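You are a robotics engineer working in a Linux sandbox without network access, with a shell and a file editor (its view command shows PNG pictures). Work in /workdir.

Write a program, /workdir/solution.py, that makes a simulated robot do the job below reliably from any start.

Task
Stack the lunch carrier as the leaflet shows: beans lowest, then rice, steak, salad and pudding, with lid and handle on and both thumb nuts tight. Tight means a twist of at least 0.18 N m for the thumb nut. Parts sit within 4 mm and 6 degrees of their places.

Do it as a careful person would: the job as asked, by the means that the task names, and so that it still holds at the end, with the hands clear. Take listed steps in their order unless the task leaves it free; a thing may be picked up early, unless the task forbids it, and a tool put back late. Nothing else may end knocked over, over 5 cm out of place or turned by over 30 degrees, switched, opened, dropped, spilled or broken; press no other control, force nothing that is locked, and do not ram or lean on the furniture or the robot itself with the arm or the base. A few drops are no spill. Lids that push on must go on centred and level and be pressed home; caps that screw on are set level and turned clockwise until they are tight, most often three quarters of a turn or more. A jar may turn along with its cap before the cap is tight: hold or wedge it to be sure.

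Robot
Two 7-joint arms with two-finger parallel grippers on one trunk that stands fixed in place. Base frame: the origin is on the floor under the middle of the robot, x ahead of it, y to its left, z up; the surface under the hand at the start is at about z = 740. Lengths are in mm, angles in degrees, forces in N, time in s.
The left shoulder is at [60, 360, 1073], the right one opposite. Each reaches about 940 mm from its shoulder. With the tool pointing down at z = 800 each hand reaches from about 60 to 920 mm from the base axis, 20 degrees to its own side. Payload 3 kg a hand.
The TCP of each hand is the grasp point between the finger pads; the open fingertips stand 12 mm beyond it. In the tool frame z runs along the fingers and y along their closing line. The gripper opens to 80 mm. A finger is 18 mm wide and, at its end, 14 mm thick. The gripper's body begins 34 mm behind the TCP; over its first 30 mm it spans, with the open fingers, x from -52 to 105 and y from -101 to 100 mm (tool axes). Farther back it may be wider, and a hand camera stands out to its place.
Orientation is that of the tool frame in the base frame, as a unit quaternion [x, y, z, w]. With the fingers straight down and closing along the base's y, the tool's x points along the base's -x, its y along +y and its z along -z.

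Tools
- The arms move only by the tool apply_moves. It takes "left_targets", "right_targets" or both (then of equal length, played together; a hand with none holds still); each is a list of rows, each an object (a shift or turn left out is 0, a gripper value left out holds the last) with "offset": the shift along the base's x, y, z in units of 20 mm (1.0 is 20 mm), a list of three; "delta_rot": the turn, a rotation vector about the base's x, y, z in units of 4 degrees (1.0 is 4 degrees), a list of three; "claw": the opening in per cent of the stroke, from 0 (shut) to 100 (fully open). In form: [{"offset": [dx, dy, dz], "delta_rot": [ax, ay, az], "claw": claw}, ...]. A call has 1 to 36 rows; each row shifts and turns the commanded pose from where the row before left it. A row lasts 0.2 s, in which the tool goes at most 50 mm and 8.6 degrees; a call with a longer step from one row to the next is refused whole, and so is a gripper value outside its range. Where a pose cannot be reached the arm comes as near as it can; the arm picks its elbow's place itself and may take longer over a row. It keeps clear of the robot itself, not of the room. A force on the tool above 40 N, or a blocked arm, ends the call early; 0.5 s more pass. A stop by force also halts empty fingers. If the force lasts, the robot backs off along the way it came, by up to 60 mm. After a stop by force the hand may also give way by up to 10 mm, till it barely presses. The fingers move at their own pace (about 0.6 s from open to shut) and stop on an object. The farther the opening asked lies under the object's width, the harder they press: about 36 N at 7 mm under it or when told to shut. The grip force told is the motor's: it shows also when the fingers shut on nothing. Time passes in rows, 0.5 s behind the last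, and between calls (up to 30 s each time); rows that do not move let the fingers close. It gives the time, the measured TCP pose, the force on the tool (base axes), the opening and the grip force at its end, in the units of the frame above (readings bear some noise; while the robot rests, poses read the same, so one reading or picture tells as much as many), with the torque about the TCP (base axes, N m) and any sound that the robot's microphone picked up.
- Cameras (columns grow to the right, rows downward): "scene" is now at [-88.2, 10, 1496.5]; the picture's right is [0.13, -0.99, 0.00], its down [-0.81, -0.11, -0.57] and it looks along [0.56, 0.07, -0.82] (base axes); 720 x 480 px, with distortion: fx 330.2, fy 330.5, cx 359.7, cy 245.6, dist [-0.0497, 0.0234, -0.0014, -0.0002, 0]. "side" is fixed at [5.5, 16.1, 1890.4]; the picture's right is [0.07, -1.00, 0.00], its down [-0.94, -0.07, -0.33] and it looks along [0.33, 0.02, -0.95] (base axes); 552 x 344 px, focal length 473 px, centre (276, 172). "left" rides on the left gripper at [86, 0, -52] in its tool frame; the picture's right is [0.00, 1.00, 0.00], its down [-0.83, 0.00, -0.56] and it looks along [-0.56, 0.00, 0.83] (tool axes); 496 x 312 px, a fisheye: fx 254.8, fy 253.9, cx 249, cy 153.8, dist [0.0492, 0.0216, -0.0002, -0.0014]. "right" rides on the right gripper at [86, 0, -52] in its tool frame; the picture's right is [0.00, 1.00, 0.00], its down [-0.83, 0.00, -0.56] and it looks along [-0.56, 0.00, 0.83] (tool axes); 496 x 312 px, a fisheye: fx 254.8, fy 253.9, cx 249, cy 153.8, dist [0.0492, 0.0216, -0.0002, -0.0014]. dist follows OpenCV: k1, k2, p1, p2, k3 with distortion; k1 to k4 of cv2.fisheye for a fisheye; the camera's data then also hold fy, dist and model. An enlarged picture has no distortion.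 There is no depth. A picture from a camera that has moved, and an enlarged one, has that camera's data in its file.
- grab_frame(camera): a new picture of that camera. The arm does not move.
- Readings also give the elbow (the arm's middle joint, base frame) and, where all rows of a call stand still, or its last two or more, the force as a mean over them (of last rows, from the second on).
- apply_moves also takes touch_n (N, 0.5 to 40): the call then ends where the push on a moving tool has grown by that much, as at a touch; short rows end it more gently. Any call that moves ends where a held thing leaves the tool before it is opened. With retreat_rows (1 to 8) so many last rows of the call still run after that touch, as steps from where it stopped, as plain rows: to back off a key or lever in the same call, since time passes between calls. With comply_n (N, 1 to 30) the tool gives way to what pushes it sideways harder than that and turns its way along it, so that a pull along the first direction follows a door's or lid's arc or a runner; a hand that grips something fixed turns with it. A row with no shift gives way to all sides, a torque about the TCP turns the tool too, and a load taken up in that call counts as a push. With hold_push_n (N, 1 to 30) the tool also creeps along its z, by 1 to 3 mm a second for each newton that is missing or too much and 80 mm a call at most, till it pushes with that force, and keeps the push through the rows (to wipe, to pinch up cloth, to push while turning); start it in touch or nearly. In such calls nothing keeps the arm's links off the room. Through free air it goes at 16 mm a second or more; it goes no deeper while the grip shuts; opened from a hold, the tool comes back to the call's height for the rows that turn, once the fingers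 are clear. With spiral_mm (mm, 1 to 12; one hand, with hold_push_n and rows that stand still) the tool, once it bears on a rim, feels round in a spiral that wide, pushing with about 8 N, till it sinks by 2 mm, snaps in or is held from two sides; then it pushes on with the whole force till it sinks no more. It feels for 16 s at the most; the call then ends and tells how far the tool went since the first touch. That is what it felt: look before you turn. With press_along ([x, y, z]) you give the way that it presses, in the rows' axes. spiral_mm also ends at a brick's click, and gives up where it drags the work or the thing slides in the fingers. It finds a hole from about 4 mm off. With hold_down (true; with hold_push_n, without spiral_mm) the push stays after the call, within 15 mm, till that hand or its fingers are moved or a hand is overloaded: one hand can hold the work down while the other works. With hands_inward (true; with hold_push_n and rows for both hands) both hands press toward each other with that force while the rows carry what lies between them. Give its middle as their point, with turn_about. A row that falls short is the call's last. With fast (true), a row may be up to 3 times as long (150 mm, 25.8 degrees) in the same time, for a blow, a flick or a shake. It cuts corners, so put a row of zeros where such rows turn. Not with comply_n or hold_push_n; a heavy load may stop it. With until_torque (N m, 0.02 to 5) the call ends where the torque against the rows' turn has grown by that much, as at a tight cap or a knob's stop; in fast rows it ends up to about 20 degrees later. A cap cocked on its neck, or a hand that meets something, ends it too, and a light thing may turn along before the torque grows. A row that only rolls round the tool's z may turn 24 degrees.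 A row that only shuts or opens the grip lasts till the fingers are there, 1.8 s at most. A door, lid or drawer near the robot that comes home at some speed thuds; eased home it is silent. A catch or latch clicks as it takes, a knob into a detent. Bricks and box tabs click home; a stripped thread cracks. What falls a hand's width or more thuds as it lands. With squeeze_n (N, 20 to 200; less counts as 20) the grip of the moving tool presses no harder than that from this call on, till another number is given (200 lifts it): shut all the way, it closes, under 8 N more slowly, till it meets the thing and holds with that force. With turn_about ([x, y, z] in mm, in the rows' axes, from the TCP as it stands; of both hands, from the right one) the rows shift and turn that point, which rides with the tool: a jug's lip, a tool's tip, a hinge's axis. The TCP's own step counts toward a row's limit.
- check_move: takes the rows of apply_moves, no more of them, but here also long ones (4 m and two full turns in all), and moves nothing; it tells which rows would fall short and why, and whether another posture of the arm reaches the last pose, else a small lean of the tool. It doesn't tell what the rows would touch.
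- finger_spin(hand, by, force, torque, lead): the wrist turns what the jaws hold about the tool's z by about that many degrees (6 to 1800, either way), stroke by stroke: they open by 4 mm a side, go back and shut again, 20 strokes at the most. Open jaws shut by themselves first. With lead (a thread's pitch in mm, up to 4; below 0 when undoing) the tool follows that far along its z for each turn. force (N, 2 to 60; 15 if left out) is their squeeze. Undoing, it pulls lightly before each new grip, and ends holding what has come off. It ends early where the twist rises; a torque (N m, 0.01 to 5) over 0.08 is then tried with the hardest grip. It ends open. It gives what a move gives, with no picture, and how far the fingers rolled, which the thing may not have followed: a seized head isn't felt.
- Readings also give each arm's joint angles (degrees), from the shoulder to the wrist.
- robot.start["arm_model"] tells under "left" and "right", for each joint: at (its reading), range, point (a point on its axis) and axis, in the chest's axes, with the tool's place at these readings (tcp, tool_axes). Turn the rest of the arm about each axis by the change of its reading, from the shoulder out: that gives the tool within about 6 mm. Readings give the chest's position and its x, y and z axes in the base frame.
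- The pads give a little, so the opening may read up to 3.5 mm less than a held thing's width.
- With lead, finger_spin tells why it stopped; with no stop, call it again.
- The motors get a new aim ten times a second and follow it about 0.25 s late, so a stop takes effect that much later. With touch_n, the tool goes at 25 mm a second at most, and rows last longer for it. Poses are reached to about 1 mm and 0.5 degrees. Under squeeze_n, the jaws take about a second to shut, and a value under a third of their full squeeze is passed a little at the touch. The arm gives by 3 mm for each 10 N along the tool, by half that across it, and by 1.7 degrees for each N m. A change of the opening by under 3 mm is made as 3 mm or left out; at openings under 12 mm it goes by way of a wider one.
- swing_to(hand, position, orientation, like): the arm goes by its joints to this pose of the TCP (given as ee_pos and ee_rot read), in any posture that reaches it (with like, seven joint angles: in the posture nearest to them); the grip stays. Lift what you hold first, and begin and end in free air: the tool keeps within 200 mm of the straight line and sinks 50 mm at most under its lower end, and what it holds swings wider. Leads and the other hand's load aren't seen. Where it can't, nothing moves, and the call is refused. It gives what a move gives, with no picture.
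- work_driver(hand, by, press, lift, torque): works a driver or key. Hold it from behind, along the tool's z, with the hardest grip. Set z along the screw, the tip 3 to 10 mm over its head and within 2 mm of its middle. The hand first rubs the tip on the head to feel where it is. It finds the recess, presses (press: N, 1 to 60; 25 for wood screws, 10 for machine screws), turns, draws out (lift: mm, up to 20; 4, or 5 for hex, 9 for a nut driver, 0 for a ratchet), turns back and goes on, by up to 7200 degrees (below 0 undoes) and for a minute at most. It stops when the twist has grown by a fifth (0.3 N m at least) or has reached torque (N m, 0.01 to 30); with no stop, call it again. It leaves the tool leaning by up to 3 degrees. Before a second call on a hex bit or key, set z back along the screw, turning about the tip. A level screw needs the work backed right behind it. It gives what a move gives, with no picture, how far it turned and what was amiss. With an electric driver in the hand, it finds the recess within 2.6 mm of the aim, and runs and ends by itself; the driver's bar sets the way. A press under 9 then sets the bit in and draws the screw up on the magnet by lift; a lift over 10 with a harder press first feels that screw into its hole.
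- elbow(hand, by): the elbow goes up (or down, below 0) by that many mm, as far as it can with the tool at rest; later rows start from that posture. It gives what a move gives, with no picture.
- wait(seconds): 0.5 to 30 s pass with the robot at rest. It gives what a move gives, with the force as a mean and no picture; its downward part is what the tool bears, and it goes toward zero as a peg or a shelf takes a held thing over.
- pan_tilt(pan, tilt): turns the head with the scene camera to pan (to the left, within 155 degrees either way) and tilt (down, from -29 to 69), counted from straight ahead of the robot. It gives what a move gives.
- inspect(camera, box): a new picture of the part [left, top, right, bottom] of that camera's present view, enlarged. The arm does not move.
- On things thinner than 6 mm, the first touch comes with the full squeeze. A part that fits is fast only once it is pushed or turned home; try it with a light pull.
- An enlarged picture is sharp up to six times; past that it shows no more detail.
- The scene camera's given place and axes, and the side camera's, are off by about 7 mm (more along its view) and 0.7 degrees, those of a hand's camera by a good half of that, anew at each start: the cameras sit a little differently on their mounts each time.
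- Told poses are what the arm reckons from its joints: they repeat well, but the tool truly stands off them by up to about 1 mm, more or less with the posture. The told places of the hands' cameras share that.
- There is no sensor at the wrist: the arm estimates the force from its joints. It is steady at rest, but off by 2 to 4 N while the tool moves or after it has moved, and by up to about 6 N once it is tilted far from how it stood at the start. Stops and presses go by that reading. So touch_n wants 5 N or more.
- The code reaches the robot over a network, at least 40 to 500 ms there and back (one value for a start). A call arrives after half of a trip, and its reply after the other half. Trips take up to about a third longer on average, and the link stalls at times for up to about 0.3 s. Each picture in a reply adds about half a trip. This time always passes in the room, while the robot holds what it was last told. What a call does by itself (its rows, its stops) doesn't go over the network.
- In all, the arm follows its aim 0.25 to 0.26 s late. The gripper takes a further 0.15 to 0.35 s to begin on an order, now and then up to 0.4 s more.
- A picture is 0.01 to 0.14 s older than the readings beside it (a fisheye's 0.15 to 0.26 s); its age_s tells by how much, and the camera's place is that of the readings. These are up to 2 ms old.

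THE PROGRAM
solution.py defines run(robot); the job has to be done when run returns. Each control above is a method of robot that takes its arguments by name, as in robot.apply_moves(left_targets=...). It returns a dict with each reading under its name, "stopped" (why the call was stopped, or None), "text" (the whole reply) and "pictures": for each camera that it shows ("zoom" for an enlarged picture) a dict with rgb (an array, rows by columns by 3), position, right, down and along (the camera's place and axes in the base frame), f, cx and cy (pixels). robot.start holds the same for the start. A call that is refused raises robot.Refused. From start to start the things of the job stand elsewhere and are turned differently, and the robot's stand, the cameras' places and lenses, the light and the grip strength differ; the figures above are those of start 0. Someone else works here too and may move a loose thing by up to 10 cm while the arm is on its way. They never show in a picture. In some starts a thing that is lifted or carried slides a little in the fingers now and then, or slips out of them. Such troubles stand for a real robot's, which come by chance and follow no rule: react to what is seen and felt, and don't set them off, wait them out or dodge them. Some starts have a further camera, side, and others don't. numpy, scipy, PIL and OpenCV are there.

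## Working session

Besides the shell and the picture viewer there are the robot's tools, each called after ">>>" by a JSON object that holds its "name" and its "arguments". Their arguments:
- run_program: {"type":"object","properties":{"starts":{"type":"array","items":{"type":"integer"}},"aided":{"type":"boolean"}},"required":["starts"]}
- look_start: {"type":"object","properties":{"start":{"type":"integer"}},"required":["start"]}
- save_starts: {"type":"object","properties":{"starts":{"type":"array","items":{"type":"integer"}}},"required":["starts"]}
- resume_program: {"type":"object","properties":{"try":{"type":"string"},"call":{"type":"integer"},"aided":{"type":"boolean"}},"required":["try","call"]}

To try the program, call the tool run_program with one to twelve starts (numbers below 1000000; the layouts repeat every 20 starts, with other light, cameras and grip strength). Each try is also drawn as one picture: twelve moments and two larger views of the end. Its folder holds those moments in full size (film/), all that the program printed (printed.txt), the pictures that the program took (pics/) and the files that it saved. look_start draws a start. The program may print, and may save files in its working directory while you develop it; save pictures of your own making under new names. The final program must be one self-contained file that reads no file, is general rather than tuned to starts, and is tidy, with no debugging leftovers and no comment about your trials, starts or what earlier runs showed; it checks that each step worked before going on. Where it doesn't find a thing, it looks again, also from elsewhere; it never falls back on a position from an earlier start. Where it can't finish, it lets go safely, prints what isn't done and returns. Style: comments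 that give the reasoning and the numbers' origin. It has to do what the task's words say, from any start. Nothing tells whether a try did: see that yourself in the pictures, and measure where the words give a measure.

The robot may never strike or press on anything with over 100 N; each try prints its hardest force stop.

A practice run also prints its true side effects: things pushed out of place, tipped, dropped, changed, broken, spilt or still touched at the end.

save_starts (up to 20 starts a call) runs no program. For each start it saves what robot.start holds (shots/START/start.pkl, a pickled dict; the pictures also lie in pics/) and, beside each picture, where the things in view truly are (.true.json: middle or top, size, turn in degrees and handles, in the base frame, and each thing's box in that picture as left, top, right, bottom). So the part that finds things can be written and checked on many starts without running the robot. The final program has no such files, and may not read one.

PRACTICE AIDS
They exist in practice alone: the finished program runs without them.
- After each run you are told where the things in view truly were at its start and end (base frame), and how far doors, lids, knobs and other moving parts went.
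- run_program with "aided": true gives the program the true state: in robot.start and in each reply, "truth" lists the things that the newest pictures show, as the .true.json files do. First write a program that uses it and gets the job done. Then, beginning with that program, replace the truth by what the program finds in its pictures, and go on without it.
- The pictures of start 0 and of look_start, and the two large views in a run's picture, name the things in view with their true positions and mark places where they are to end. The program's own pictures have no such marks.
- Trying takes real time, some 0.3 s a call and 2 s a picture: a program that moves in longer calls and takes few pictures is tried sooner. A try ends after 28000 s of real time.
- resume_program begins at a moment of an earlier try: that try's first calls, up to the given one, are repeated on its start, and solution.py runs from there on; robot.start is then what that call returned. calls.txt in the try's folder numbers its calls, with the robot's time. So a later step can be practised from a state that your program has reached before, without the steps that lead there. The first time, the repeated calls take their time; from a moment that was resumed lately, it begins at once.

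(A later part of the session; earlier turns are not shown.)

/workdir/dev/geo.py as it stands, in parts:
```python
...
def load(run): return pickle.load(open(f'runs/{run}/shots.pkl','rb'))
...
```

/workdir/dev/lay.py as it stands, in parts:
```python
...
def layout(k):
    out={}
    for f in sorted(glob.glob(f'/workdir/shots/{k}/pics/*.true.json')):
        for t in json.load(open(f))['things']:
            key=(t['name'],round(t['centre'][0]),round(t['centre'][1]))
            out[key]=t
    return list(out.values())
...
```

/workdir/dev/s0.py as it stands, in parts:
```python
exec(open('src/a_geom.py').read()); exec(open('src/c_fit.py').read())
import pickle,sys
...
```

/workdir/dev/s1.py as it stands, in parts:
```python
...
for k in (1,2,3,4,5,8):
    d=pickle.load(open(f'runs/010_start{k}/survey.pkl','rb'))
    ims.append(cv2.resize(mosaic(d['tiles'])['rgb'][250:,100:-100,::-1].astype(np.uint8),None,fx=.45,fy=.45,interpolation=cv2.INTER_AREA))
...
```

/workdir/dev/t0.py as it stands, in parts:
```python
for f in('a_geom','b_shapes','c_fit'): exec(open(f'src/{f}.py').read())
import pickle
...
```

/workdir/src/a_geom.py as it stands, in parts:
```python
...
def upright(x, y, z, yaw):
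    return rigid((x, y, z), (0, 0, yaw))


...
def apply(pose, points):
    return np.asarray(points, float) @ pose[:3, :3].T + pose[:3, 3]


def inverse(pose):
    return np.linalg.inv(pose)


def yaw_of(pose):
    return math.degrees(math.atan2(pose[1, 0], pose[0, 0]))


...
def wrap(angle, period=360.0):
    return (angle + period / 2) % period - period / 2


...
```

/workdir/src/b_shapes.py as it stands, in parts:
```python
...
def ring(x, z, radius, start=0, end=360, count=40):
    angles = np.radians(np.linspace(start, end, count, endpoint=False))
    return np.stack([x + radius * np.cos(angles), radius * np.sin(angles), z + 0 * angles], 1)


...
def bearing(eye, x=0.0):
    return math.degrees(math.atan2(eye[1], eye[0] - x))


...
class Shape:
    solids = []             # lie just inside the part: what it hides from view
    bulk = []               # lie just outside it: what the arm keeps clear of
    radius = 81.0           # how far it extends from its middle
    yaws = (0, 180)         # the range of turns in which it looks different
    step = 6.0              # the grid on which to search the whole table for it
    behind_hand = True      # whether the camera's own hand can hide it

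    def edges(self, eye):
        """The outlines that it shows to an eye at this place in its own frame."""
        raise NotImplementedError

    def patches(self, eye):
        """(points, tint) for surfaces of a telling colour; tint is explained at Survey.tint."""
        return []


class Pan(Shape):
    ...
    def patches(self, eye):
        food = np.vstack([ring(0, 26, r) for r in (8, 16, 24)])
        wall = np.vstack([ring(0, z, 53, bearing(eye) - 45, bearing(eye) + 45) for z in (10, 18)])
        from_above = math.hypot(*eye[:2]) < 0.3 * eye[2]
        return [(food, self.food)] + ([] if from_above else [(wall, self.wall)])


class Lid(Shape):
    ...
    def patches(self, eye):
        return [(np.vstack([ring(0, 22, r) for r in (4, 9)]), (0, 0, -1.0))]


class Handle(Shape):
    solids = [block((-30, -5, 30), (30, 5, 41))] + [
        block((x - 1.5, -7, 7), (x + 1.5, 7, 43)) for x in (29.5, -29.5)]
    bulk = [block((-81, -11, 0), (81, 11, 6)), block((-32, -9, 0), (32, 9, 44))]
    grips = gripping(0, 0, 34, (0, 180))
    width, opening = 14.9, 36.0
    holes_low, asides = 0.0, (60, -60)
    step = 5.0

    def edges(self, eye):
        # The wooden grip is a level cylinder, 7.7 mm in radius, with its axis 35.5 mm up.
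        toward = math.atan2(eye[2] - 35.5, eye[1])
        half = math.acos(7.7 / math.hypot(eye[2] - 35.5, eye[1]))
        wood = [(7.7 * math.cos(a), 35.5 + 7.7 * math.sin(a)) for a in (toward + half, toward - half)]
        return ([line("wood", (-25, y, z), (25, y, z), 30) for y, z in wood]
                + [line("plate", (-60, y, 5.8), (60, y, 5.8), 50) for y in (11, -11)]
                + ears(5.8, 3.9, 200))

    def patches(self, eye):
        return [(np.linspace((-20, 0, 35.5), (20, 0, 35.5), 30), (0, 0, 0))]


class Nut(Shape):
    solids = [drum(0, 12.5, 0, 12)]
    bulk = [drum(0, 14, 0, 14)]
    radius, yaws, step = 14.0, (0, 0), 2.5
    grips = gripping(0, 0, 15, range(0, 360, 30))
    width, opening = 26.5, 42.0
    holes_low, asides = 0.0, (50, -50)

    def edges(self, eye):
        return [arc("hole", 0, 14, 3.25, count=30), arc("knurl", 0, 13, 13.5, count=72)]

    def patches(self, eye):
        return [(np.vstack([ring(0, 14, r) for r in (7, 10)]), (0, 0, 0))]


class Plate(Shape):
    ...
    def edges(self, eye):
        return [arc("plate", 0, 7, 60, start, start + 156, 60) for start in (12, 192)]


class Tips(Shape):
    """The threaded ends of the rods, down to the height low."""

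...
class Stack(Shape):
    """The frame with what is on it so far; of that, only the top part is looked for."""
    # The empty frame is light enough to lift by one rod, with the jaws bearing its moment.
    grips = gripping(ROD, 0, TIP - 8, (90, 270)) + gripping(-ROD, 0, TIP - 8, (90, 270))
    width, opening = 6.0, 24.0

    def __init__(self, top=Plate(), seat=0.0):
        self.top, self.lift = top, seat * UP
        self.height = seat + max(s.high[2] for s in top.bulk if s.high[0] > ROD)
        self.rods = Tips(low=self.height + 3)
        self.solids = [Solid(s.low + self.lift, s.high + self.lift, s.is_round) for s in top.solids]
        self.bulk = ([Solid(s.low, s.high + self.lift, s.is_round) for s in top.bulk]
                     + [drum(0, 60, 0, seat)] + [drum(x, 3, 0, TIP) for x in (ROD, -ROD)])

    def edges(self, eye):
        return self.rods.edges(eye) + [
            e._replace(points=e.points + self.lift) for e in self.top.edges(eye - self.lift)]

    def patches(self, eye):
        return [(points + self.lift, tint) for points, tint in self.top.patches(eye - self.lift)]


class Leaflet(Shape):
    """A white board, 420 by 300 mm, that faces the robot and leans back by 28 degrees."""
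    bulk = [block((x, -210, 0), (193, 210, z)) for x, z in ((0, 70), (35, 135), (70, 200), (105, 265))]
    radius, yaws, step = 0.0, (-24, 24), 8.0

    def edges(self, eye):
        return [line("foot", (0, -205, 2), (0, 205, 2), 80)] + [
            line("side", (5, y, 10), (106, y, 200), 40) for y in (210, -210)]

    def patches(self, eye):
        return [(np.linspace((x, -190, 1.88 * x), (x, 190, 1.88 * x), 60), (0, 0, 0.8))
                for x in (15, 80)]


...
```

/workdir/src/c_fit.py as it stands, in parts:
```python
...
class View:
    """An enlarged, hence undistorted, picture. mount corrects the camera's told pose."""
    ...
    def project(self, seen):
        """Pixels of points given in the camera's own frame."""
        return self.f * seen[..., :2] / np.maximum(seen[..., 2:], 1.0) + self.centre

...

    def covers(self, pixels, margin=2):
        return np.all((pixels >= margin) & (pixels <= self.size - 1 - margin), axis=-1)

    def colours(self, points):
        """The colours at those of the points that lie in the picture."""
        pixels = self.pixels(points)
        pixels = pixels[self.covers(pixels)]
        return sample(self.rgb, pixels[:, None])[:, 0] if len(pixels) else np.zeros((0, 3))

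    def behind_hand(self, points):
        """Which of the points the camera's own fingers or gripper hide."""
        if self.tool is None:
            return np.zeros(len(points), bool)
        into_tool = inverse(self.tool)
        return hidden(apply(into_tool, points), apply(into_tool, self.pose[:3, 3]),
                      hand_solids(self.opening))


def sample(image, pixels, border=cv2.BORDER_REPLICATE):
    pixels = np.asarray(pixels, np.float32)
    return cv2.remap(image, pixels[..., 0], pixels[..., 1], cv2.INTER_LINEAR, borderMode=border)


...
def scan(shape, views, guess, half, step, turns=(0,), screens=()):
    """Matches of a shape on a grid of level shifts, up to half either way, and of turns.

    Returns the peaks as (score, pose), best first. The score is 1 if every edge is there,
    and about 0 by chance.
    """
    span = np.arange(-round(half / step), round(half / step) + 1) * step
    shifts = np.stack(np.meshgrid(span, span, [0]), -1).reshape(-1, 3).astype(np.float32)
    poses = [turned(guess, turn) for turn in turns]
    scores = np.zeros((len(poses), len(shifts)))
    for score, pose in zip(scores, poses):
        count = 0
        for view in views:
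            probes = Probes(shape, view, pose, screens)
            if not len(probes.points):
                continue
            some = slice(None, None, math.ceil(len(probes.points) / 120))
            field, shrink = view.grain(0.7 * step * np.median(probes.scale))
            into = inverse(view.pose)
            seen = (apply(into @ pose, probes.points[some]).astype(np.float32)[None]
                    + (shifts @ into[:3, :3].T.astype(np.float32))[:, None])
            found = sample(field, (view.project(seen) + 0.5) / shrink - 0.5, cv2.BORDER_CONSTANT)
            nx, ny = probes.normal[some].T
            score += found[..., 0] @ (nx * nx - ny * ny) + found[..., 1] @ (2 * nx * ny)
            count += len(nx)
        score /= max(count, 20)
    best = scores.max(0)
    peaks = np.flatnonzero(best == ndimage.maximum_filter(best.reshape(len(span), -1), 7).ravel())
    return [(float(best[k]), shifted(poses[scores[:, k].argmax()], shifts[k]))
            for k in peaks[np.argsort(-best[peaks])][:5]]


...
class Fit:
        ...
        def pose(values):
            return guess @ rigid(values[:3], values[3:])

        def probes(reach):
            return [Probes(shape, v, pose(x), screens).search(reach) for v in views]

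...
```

```bash
cd /workdir; python3 - <<'E'
s=open('src/b_shapes.py').read()
s=s.replace("(0, 0, -1.0))]","(-0.06, -0.09, -0.85))]")
s=s.replace("(20, 0, 35.5), 30), (0, 0, 0))]","(20, 0, 35.5), 12), (0.33, 0.26, -0.15))]")
s=s.replace("return [(np.vstack([ring(0, 14, r) for r in (7, 10)]), (0, 0, 0))]","return [(ring(0, 14, 9, count=12), (0.24, 1.22, -0.42))]")
s=s.replace("np.vstack([ring(0, 22, r) for r in (4, 9)])","ring(0, 22, 8, count=12)")
s=s.replace("food = np.vstack([ring(0, 26, r) for r in (8, 16, 24)])","food = np.vstack([ring(0, 26, r, count=r // 2) for r in (10, 24)])")
s=s.replace("wall = np.vstack([ring(0, z, 53, bearing(eye) - 45, bearing(eye) + 45) for z in (10, 18)])","wall = ring(0, 14, 53, bearing(eye) - 45, bearing(eye) + 45, 12)")
s=s.replace('''        return [(np.linspace((x, -190, 1.88 * x), (x, 190, 1.88 * x), 60), (0, 0, 0.8))
                for x in (15, 80)]''','''        return [(np.linspace((15, -190, 28), (15, 190, 28), 15), (-0.02, -0.09, 0.63))]''')
s=s.replace('''start + 156, 60) for start in (12, 192)]
''','''start + 156, 60) for start in (12, 192)]

    def patches(self, eye):
        return [(ring(0, 7, 35, count=12), (-0.08, 0.03, 0.15))]
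''')
s=s.replace('''    radius = 81.0           # how far it extends from its middle
    yaws = (0, 180)         # the range of turns in which it looks different
    step = 6.0              # the grid on which to search the whole table for it
''','''    core = 55.0             # nothing else can lie within this distance of its middle
    yaws = range(0, 180, 4)         # the turns in which it looks different
    rough_yaws, step = [0], 6.0     # the turns and the grid that do to notice it on the table
''')
s=s.replace("    step = 5.0\n","    core, rough_yaws, step = 11.0, range(0, 180, 10), 5.0\n")
s=s.replace("radius, yaws, step = 14.0, (0, 0), 2.5","core, yaws, step = 11.0, [0], 2.5")
s=s.replace("radius, yaws, step = 0.0, (-24, 24), 8.0","core, yaws, rough_yaws, step = 0.0, range(-30, 31), range(-28, 29, 4), 8.0")
s=s.replace("tint is explained at Survey.tint","TopView explains the tints")
open('src/b_shapes.py','w').write(s)

s=open('src/c_fit.py').read()
s=s.replace('''    def covers(self''','''    def swept(self, points, shifts):
        """Pixels of the points at each of many shifts: shifts by points by 2."""
        into = inverse(self.pose)
        return self.project(apply(into, points).astype(np.float32)[None]
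                            + (shifts @ into[:3, :3].T).astype(np.float32)[:, None])

    def discord(self, shape, pose, shifts):
        """How far the colours speak against the shape at each shift; close up, edges suffice."""
        return 0.0

    def covers(self''')
a=s.index('    def colours(self'); b=s.index('    def behind_hand')
s=s[:a]+s[b:]
a=s.index('            into = inverse(view.pose)\n            seen'); b=s.index('            nx, ny')
s=s[:a]+'''            pixels = view.swept(apply(pose, probes.points[some]), shifts)
            found = sample(field, (pixels + 0.5) / shrink - 0.5, cv2.BORDER_CONSTANT)
'''+s[b:]
s=s.replace("        score /= max(count, 20)\n","        score[:] = score / max(count, 20) - views[0].discord(shape, pose, shifts)\n")
s=s.replace(".reshape(-1, 3).astype(np.float32)\n    poses",".reshape(-1, 3)\n    poses")
s+='''

class TopView(View):
    """One camera's enlarged pictures, joined as if it looked straight down at the table.

    A tint is a colour against the table's: the logs of red to green, of green to blue and of
    brightness. The light and the camera's colour cast drop out of it.
    """
    FAR, NEAR, SIDE = 1350, 150, 1000    # bounds on the table's plane; a pixel is 1 mm there

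    def __init__(self, views, table):
        eye = views[0].pose[:3, 3]
        size = (2 * self.SIDE, self.FAR - self.NEAR)
        picture = dict(position=eye, right=(0, -1, 0), down=(-1, 0, 0), along=(0, 0, -1),
                       f=eye[2] - table, cx=self.SIDE - eye[1], cy=self.FAR - eye[0])
        corners = np.array([(x, y, table) for x in (self.FAR, self.NEAR) for y in (self.SIDE, -self.SIDE)])
        in_top = np.float32([(-0.5, -0.5), (size[0] - 0.5, -0.5), (-0.5, size[1] - 0.5), np.add(size, -0.5)])
        total = np.zeros((size[1], size[0], 4), np.float32)
        for view in views:
            seen = apply(inverse(view.pose), corners)
            warp = cv2.getPerspectiveTransform(
                np.float32(view.f * seen[:, :2] / seen[:, 2:] + view.centre), in_top)
            total += cv2.warpPerspective(np.dstack([view.rgb, np.ones_like(view.rgb[..., 0])]), warp, size)
        shown = total[..., 3] > 0.5
        rgb = total[..., :3] / np.maximum(total[..., 3:], 0.5)
        middle = np.s_[self.FAR - 750:self.FAR - 250:5, self.SIDE - 550:self.SIDE + 550:5]
        table_colour = np.median(rgb[middle][shown[middle]], axis=0)
        rgb[~shown] = table_colour
        super().__init__(dict(picture, rgb=rgb))
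        self.table = table
        r, g, b = cv2.split(np.log((cv2.blur(rgb, (3, 3)) + 5) / (table_colour + 5)))
        self.tints = np.dstack([r - g, g - b, (r + g + b) / 3])

    def discord(self, shape, pose, shifts):
        total = 0.0
        for points, tint in shape.patches(apply(inverse(pose), self.pose[:3, 3])):
            found = np.median(sample(self.tints, self.swept(apply(pose, points), shifts)), axis=1)
            # Shade and gloss change the brightness most, and any tint by about 0.2.
            total += np.maximum(np.linalg.norm((found - tint) * (1, 1, 0.5), axis=1) - 0.2, 0)
        return total

    def find(self, shape):
        """Likely places of a shape on the table, as (score, pose)."""
        rough = [peak for x in range(300, 1000, 200) for y in range(-600, 601, 200) for peak in
                 scan(shape, [self], upright(x, y, self.table, 0), 100, shape.step, shape.rough_yaws)]
        rough.sort(key=lambda peak: -peak[0])
        return [scan(shape, [self], upright(*pose[:3, 3], 0), 3 * shape.step, shape.step / 2.5,
                     shape.yaws)[0] for _, pose in rough[:6]]
'''
open('src/c_fit.py','w').write(s)
E
cat > dev/s2.py <<'E'
for f in('a_geom','b_shapes','c_fit'): exec(open(f'src/{f}.py').read())
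import time,pickle,sys
from lay import layout
SH={'bean':Pan((0.40,0.20,-0.55),(1.13,0.10,-1.0)),'rice':Pan((0,-0.05,0.65),(-0.4,-0.68,-0.7)),'steak':Pan((0.40,0.24,-0.29),(0.18,0.9,-0.25)),'salad':Pan((-0.1,0.7,0.25),(-0.65,0.43,-0.8)),'pudding':Pan((0.59,0.77,-0.33),(-0.02,-0.04,0.2)),'lid':Lid(),'handle':Handle(),'nut':Nut(),'frame':Stack(),'leaflet':Leaflet()}
for k in map(int,sys.argv[1:]):
    t=time.time()
    d=pickle.load(open(f'runs/010_start{k}/survey.pkl','rb')); v=TopView([View(p) for p in d['tiles']],740); L=layout(k); out=[]
    for nm,sh in SH.items():
        C=v.find(sh); good=[]; false=[-1]
        for s,p in C:
            T=[u for u in L if nm in u['name'] and np.linalg.norm(np.array(u['centre'][:2])-(96.5*(nm=='leaflet'),0)-p[:2,3])<35]
            if T: good.append((round(s,2),round(wrap(yaw_of(p)-T[0]['yaw']-90*(nm=='leaflet'),180))*(nm!='nut')))
            else: false.append(round(s,2))
        out.append(f'{nm} {sorted(good)[::-1][:1+(nm=="nut")]} /{max(false)}')
    print(k,round(time.time()-t),' '.join(out).replace('[','').replace(']','').replace(', ',','))
E
python3 dev/s2.py 0 1 2 3 4 5 6 7 8 10
```

```text
0 24 bean (0.77,-1) /-0.18 rice (0.69,-1) /-0.1 steak (0.78,1) /-0.14 salad (0.81,0) /-0.26 pudding (0.79,1) /0.3 lid (0.56,2) /0.2 handle (0.71,0) /0.4 nut (0.88,0),(0.88,0) /0.08 frame (0.62,1) /0.33 leaflet (0.87,-2) /0.7
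1 23 bean (0.84,1) /-0.15 rice (0.81,0) /-0.07 steak (0.87,1) /-0.13 salad (0.8,2) /-0.25 pudding (0.78,1) /0.24 lid (0.75,0) /0.21 handle (0.75,0) /0.43 nut (0.88,0),(0.87,0) /0.04 frame  /0.44 leaflet  /0.97
2 21 bean (0.8,0) /-0.13 rice (0.82,-2) /-0.19 steak (0.88,0) /-0.11 salad (0.84,-2) /-0.23 pudding (0.86,0) /0.3 lid (0.67,0) /0.17 handle (0.82,-1) /0.44 nut (0.88,0),(0.86,0) /-0.06 frame (0.63,2) /0.44 leaflet (0.95,0) /0.69
3 22 bean (0.77,0) /-0.13 rice (0.79,2) /-0.22 steak (0.84,2) /-0.11 salad (0.8,-1) /-0.19 pudding (0.84,0) /0.32 lid (0.61,2) /0.22 handle (0.85,2) /0.25 nut (0.88,0),(0.87,0) /-0.1 frame (0.57,-1) /0.42 leaflet (0.97,1) /0.7
4 23 bean (0.73,-1) /-0.29 rice (0.81,0) /-0.13 steak (0.83,-1) /-0.02 salad (0.8,0) /-0.25 pudding (0.79,2) /0.26 lid (0.71,-2) /0.16 handle (0.75,-2) /0.44 nut (0.88,0),(0.88,0) /-1 frame (0.65,1) /0.38 leaflet (0.97,0) /0.78
5 23 bean (0.76,-2) /-0.27 rice (0.86,-1) /-0.13 steak (0.82,1) /-0.15 salad (0.79,1) /-0.23 pudding (0.81,2) /0.14 lid (0.69,1) /0.2 handle (0.74,-2) /0.45 nut (0.87,0),(0.86,0) /0.33 frame (0.63,-1) /0.4 leaflet (0.91,0) /0.74
6 22 bean (0.78,1) /-0.28 rice (0.81,0) /-0.15 steak (0.81,2) /-0.11 salad (0.84,1) /-0.22 pudding (0.83,2) /0.13 lid (0.7,0) /0.15 handle (0.82,0) /0.44 nut (0.87,0),(0.87,0) /0.19 frame (0.58,1) /0.43 leaflet (0.9,1) /0.7
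7 23 bean (0.78,1) /-0.24 rice (0.83,1) /-0.1 steak (0.84,3) /-0.04 salad (0.81,3) /-0.22 pudding (0.85,0) /0.28 lid (0.61,0) /0.2 handle (0.77,3) /0.3 nut (0.87,0),(0.87,0) /0.14 frame (0.57,3) /0.47 leaflet (0.95,1) /0.69
8 23 bean (0.78,-2) /-0.26 rice (0.83,0) /-0.15 steak (0.85,0) /-0.11 salad (0.87,-1) /-0.22 pudding (0.86,-1) /0.05 lid (0.71,2) /0.17 handle (0.81,-2) /0.32 nut (0.88,0),(0.87,0) /0.25 frame (0.6,-2) /0.39 leaflet (0.97,-1) /0.76
10 24 bean (0.76,-3) /-0.3 rice (0.8,-1) /-0.14 steak (0.87,0) /-0.08 salad (0.79,1) /-0.25 pudding (0.81,-1) /0.24 lid (0.7,-2) /0.15 handle (0.71,-1) /0.44 nut (0.87,0),(0.84,0) /0.15 frame (0.61,-2) /0.37 leaflet (0.95,-1) /0.69
```

```bash
cd /workdir; python3 - <<'E'
s=open('src/b_shapes.py').read()
s=s.replace("    width, opening = 6.0, 24.0\n","    width, opening = 6.0, 24.0\n    rough_yaws = range(0, 180, 10)\n")
open('src/b_shapes.py','w').write(s)
E
cat > dev/s3.py <<'E'
for f in('a_geom','b_shapes','c_fit'): exec(open(f'src/{f}.py').read())
import time,pickle,sys
from lay import layout
for k in map(int,sys.argv[1:]):
    d=pickle.load(open(f'runs/010_start{k}/survey.pkl','rb')); v=TopView([View(p) for p in d['tiles']],740); sh=Stack()
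    C=v.find(sh); p=max(C,key=lambda c:c[0])[1]
    print(k,[u['centre'][:2] for u in layout(k) if 'frame' in u['name']],[(round(s,2),*p[:2,3].astype(int).tolist()) for s,p in C[:4]],np.median(sample(v.tints,v.swept(apply(p,sh.patches(np.zeros(3))[0][0]),np.zeros((1,3)))),axis=1).round(2))
E
python3 dev/s3.py 0 1 2 3 4 5 6 7 8 10
```

```text
0 [[333.0, -20.0]] [(0.63, 321, -15), (0.35, 530, 226), (0.33, 556, -8), (0.31, 579, -4)] [[0.02 0.02 0.29]]
1 [[505.0, -50.0]] [(0.64, 497, -44), (0.43, 612, -294), (0.37, 796, 138), (0.39, 360, -322)] [[-0.07  0.03  0.26]]
2 [[455.0, 100.0]] [(0.63, 454, 106), (0.62, 454, 104), (0.41, 530, 294), (0.44, 652, -112)] [[-0.04  0.04  0.36]]
3 [[637.0, 13.0]] [(0.57, 652, 18), (0.42, 606, -196), (0.42, 607, -196), (0.31, 520, 227)] [[-0.24  0.07 -0.03]]
4 [[473.0, 84.0]] [(0.66, 466, 86), (0.37, 572, -155), (0.36, 549, 298), (0.35, 549, 299)] [[-0.07  0.04  0.31]]
5 [[323.0, 114.0]] [(0.63, 312, 108), (0.62, 312, 109), (0.4, 527, 50), (0.39, 448, -394)] [[0.01 0.03 0.21]]
6 [[501.0, 21.0]] [(0.6, 512, 44), (0.43, 787, -2), (0.36, 818, 219), (0.36, 570, 254)] [[-0.06  0.04  0.28]]
7 [[592.0, 45.0]] [(0.57, 604, 45), (0.57, 604, 45), (0.48, 658, -196), (0.39, 596, 282)] [[-0.15  0.06  0.09]]
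8 [[455.0, 50.0]] [(0.6, 446, 48), (0.39, 658, -118), (0.39, 405, -400), (0.34, 630, -112)] [[-0.04  0.03  0.3 ]]
10 [[497.0, -37.0]] [(0.61, 482, -38), (0.33, 837, 130), (0.37, 720, -153), (0.36, 843, 189)] [[-0.03  0.02  0.29]]
```

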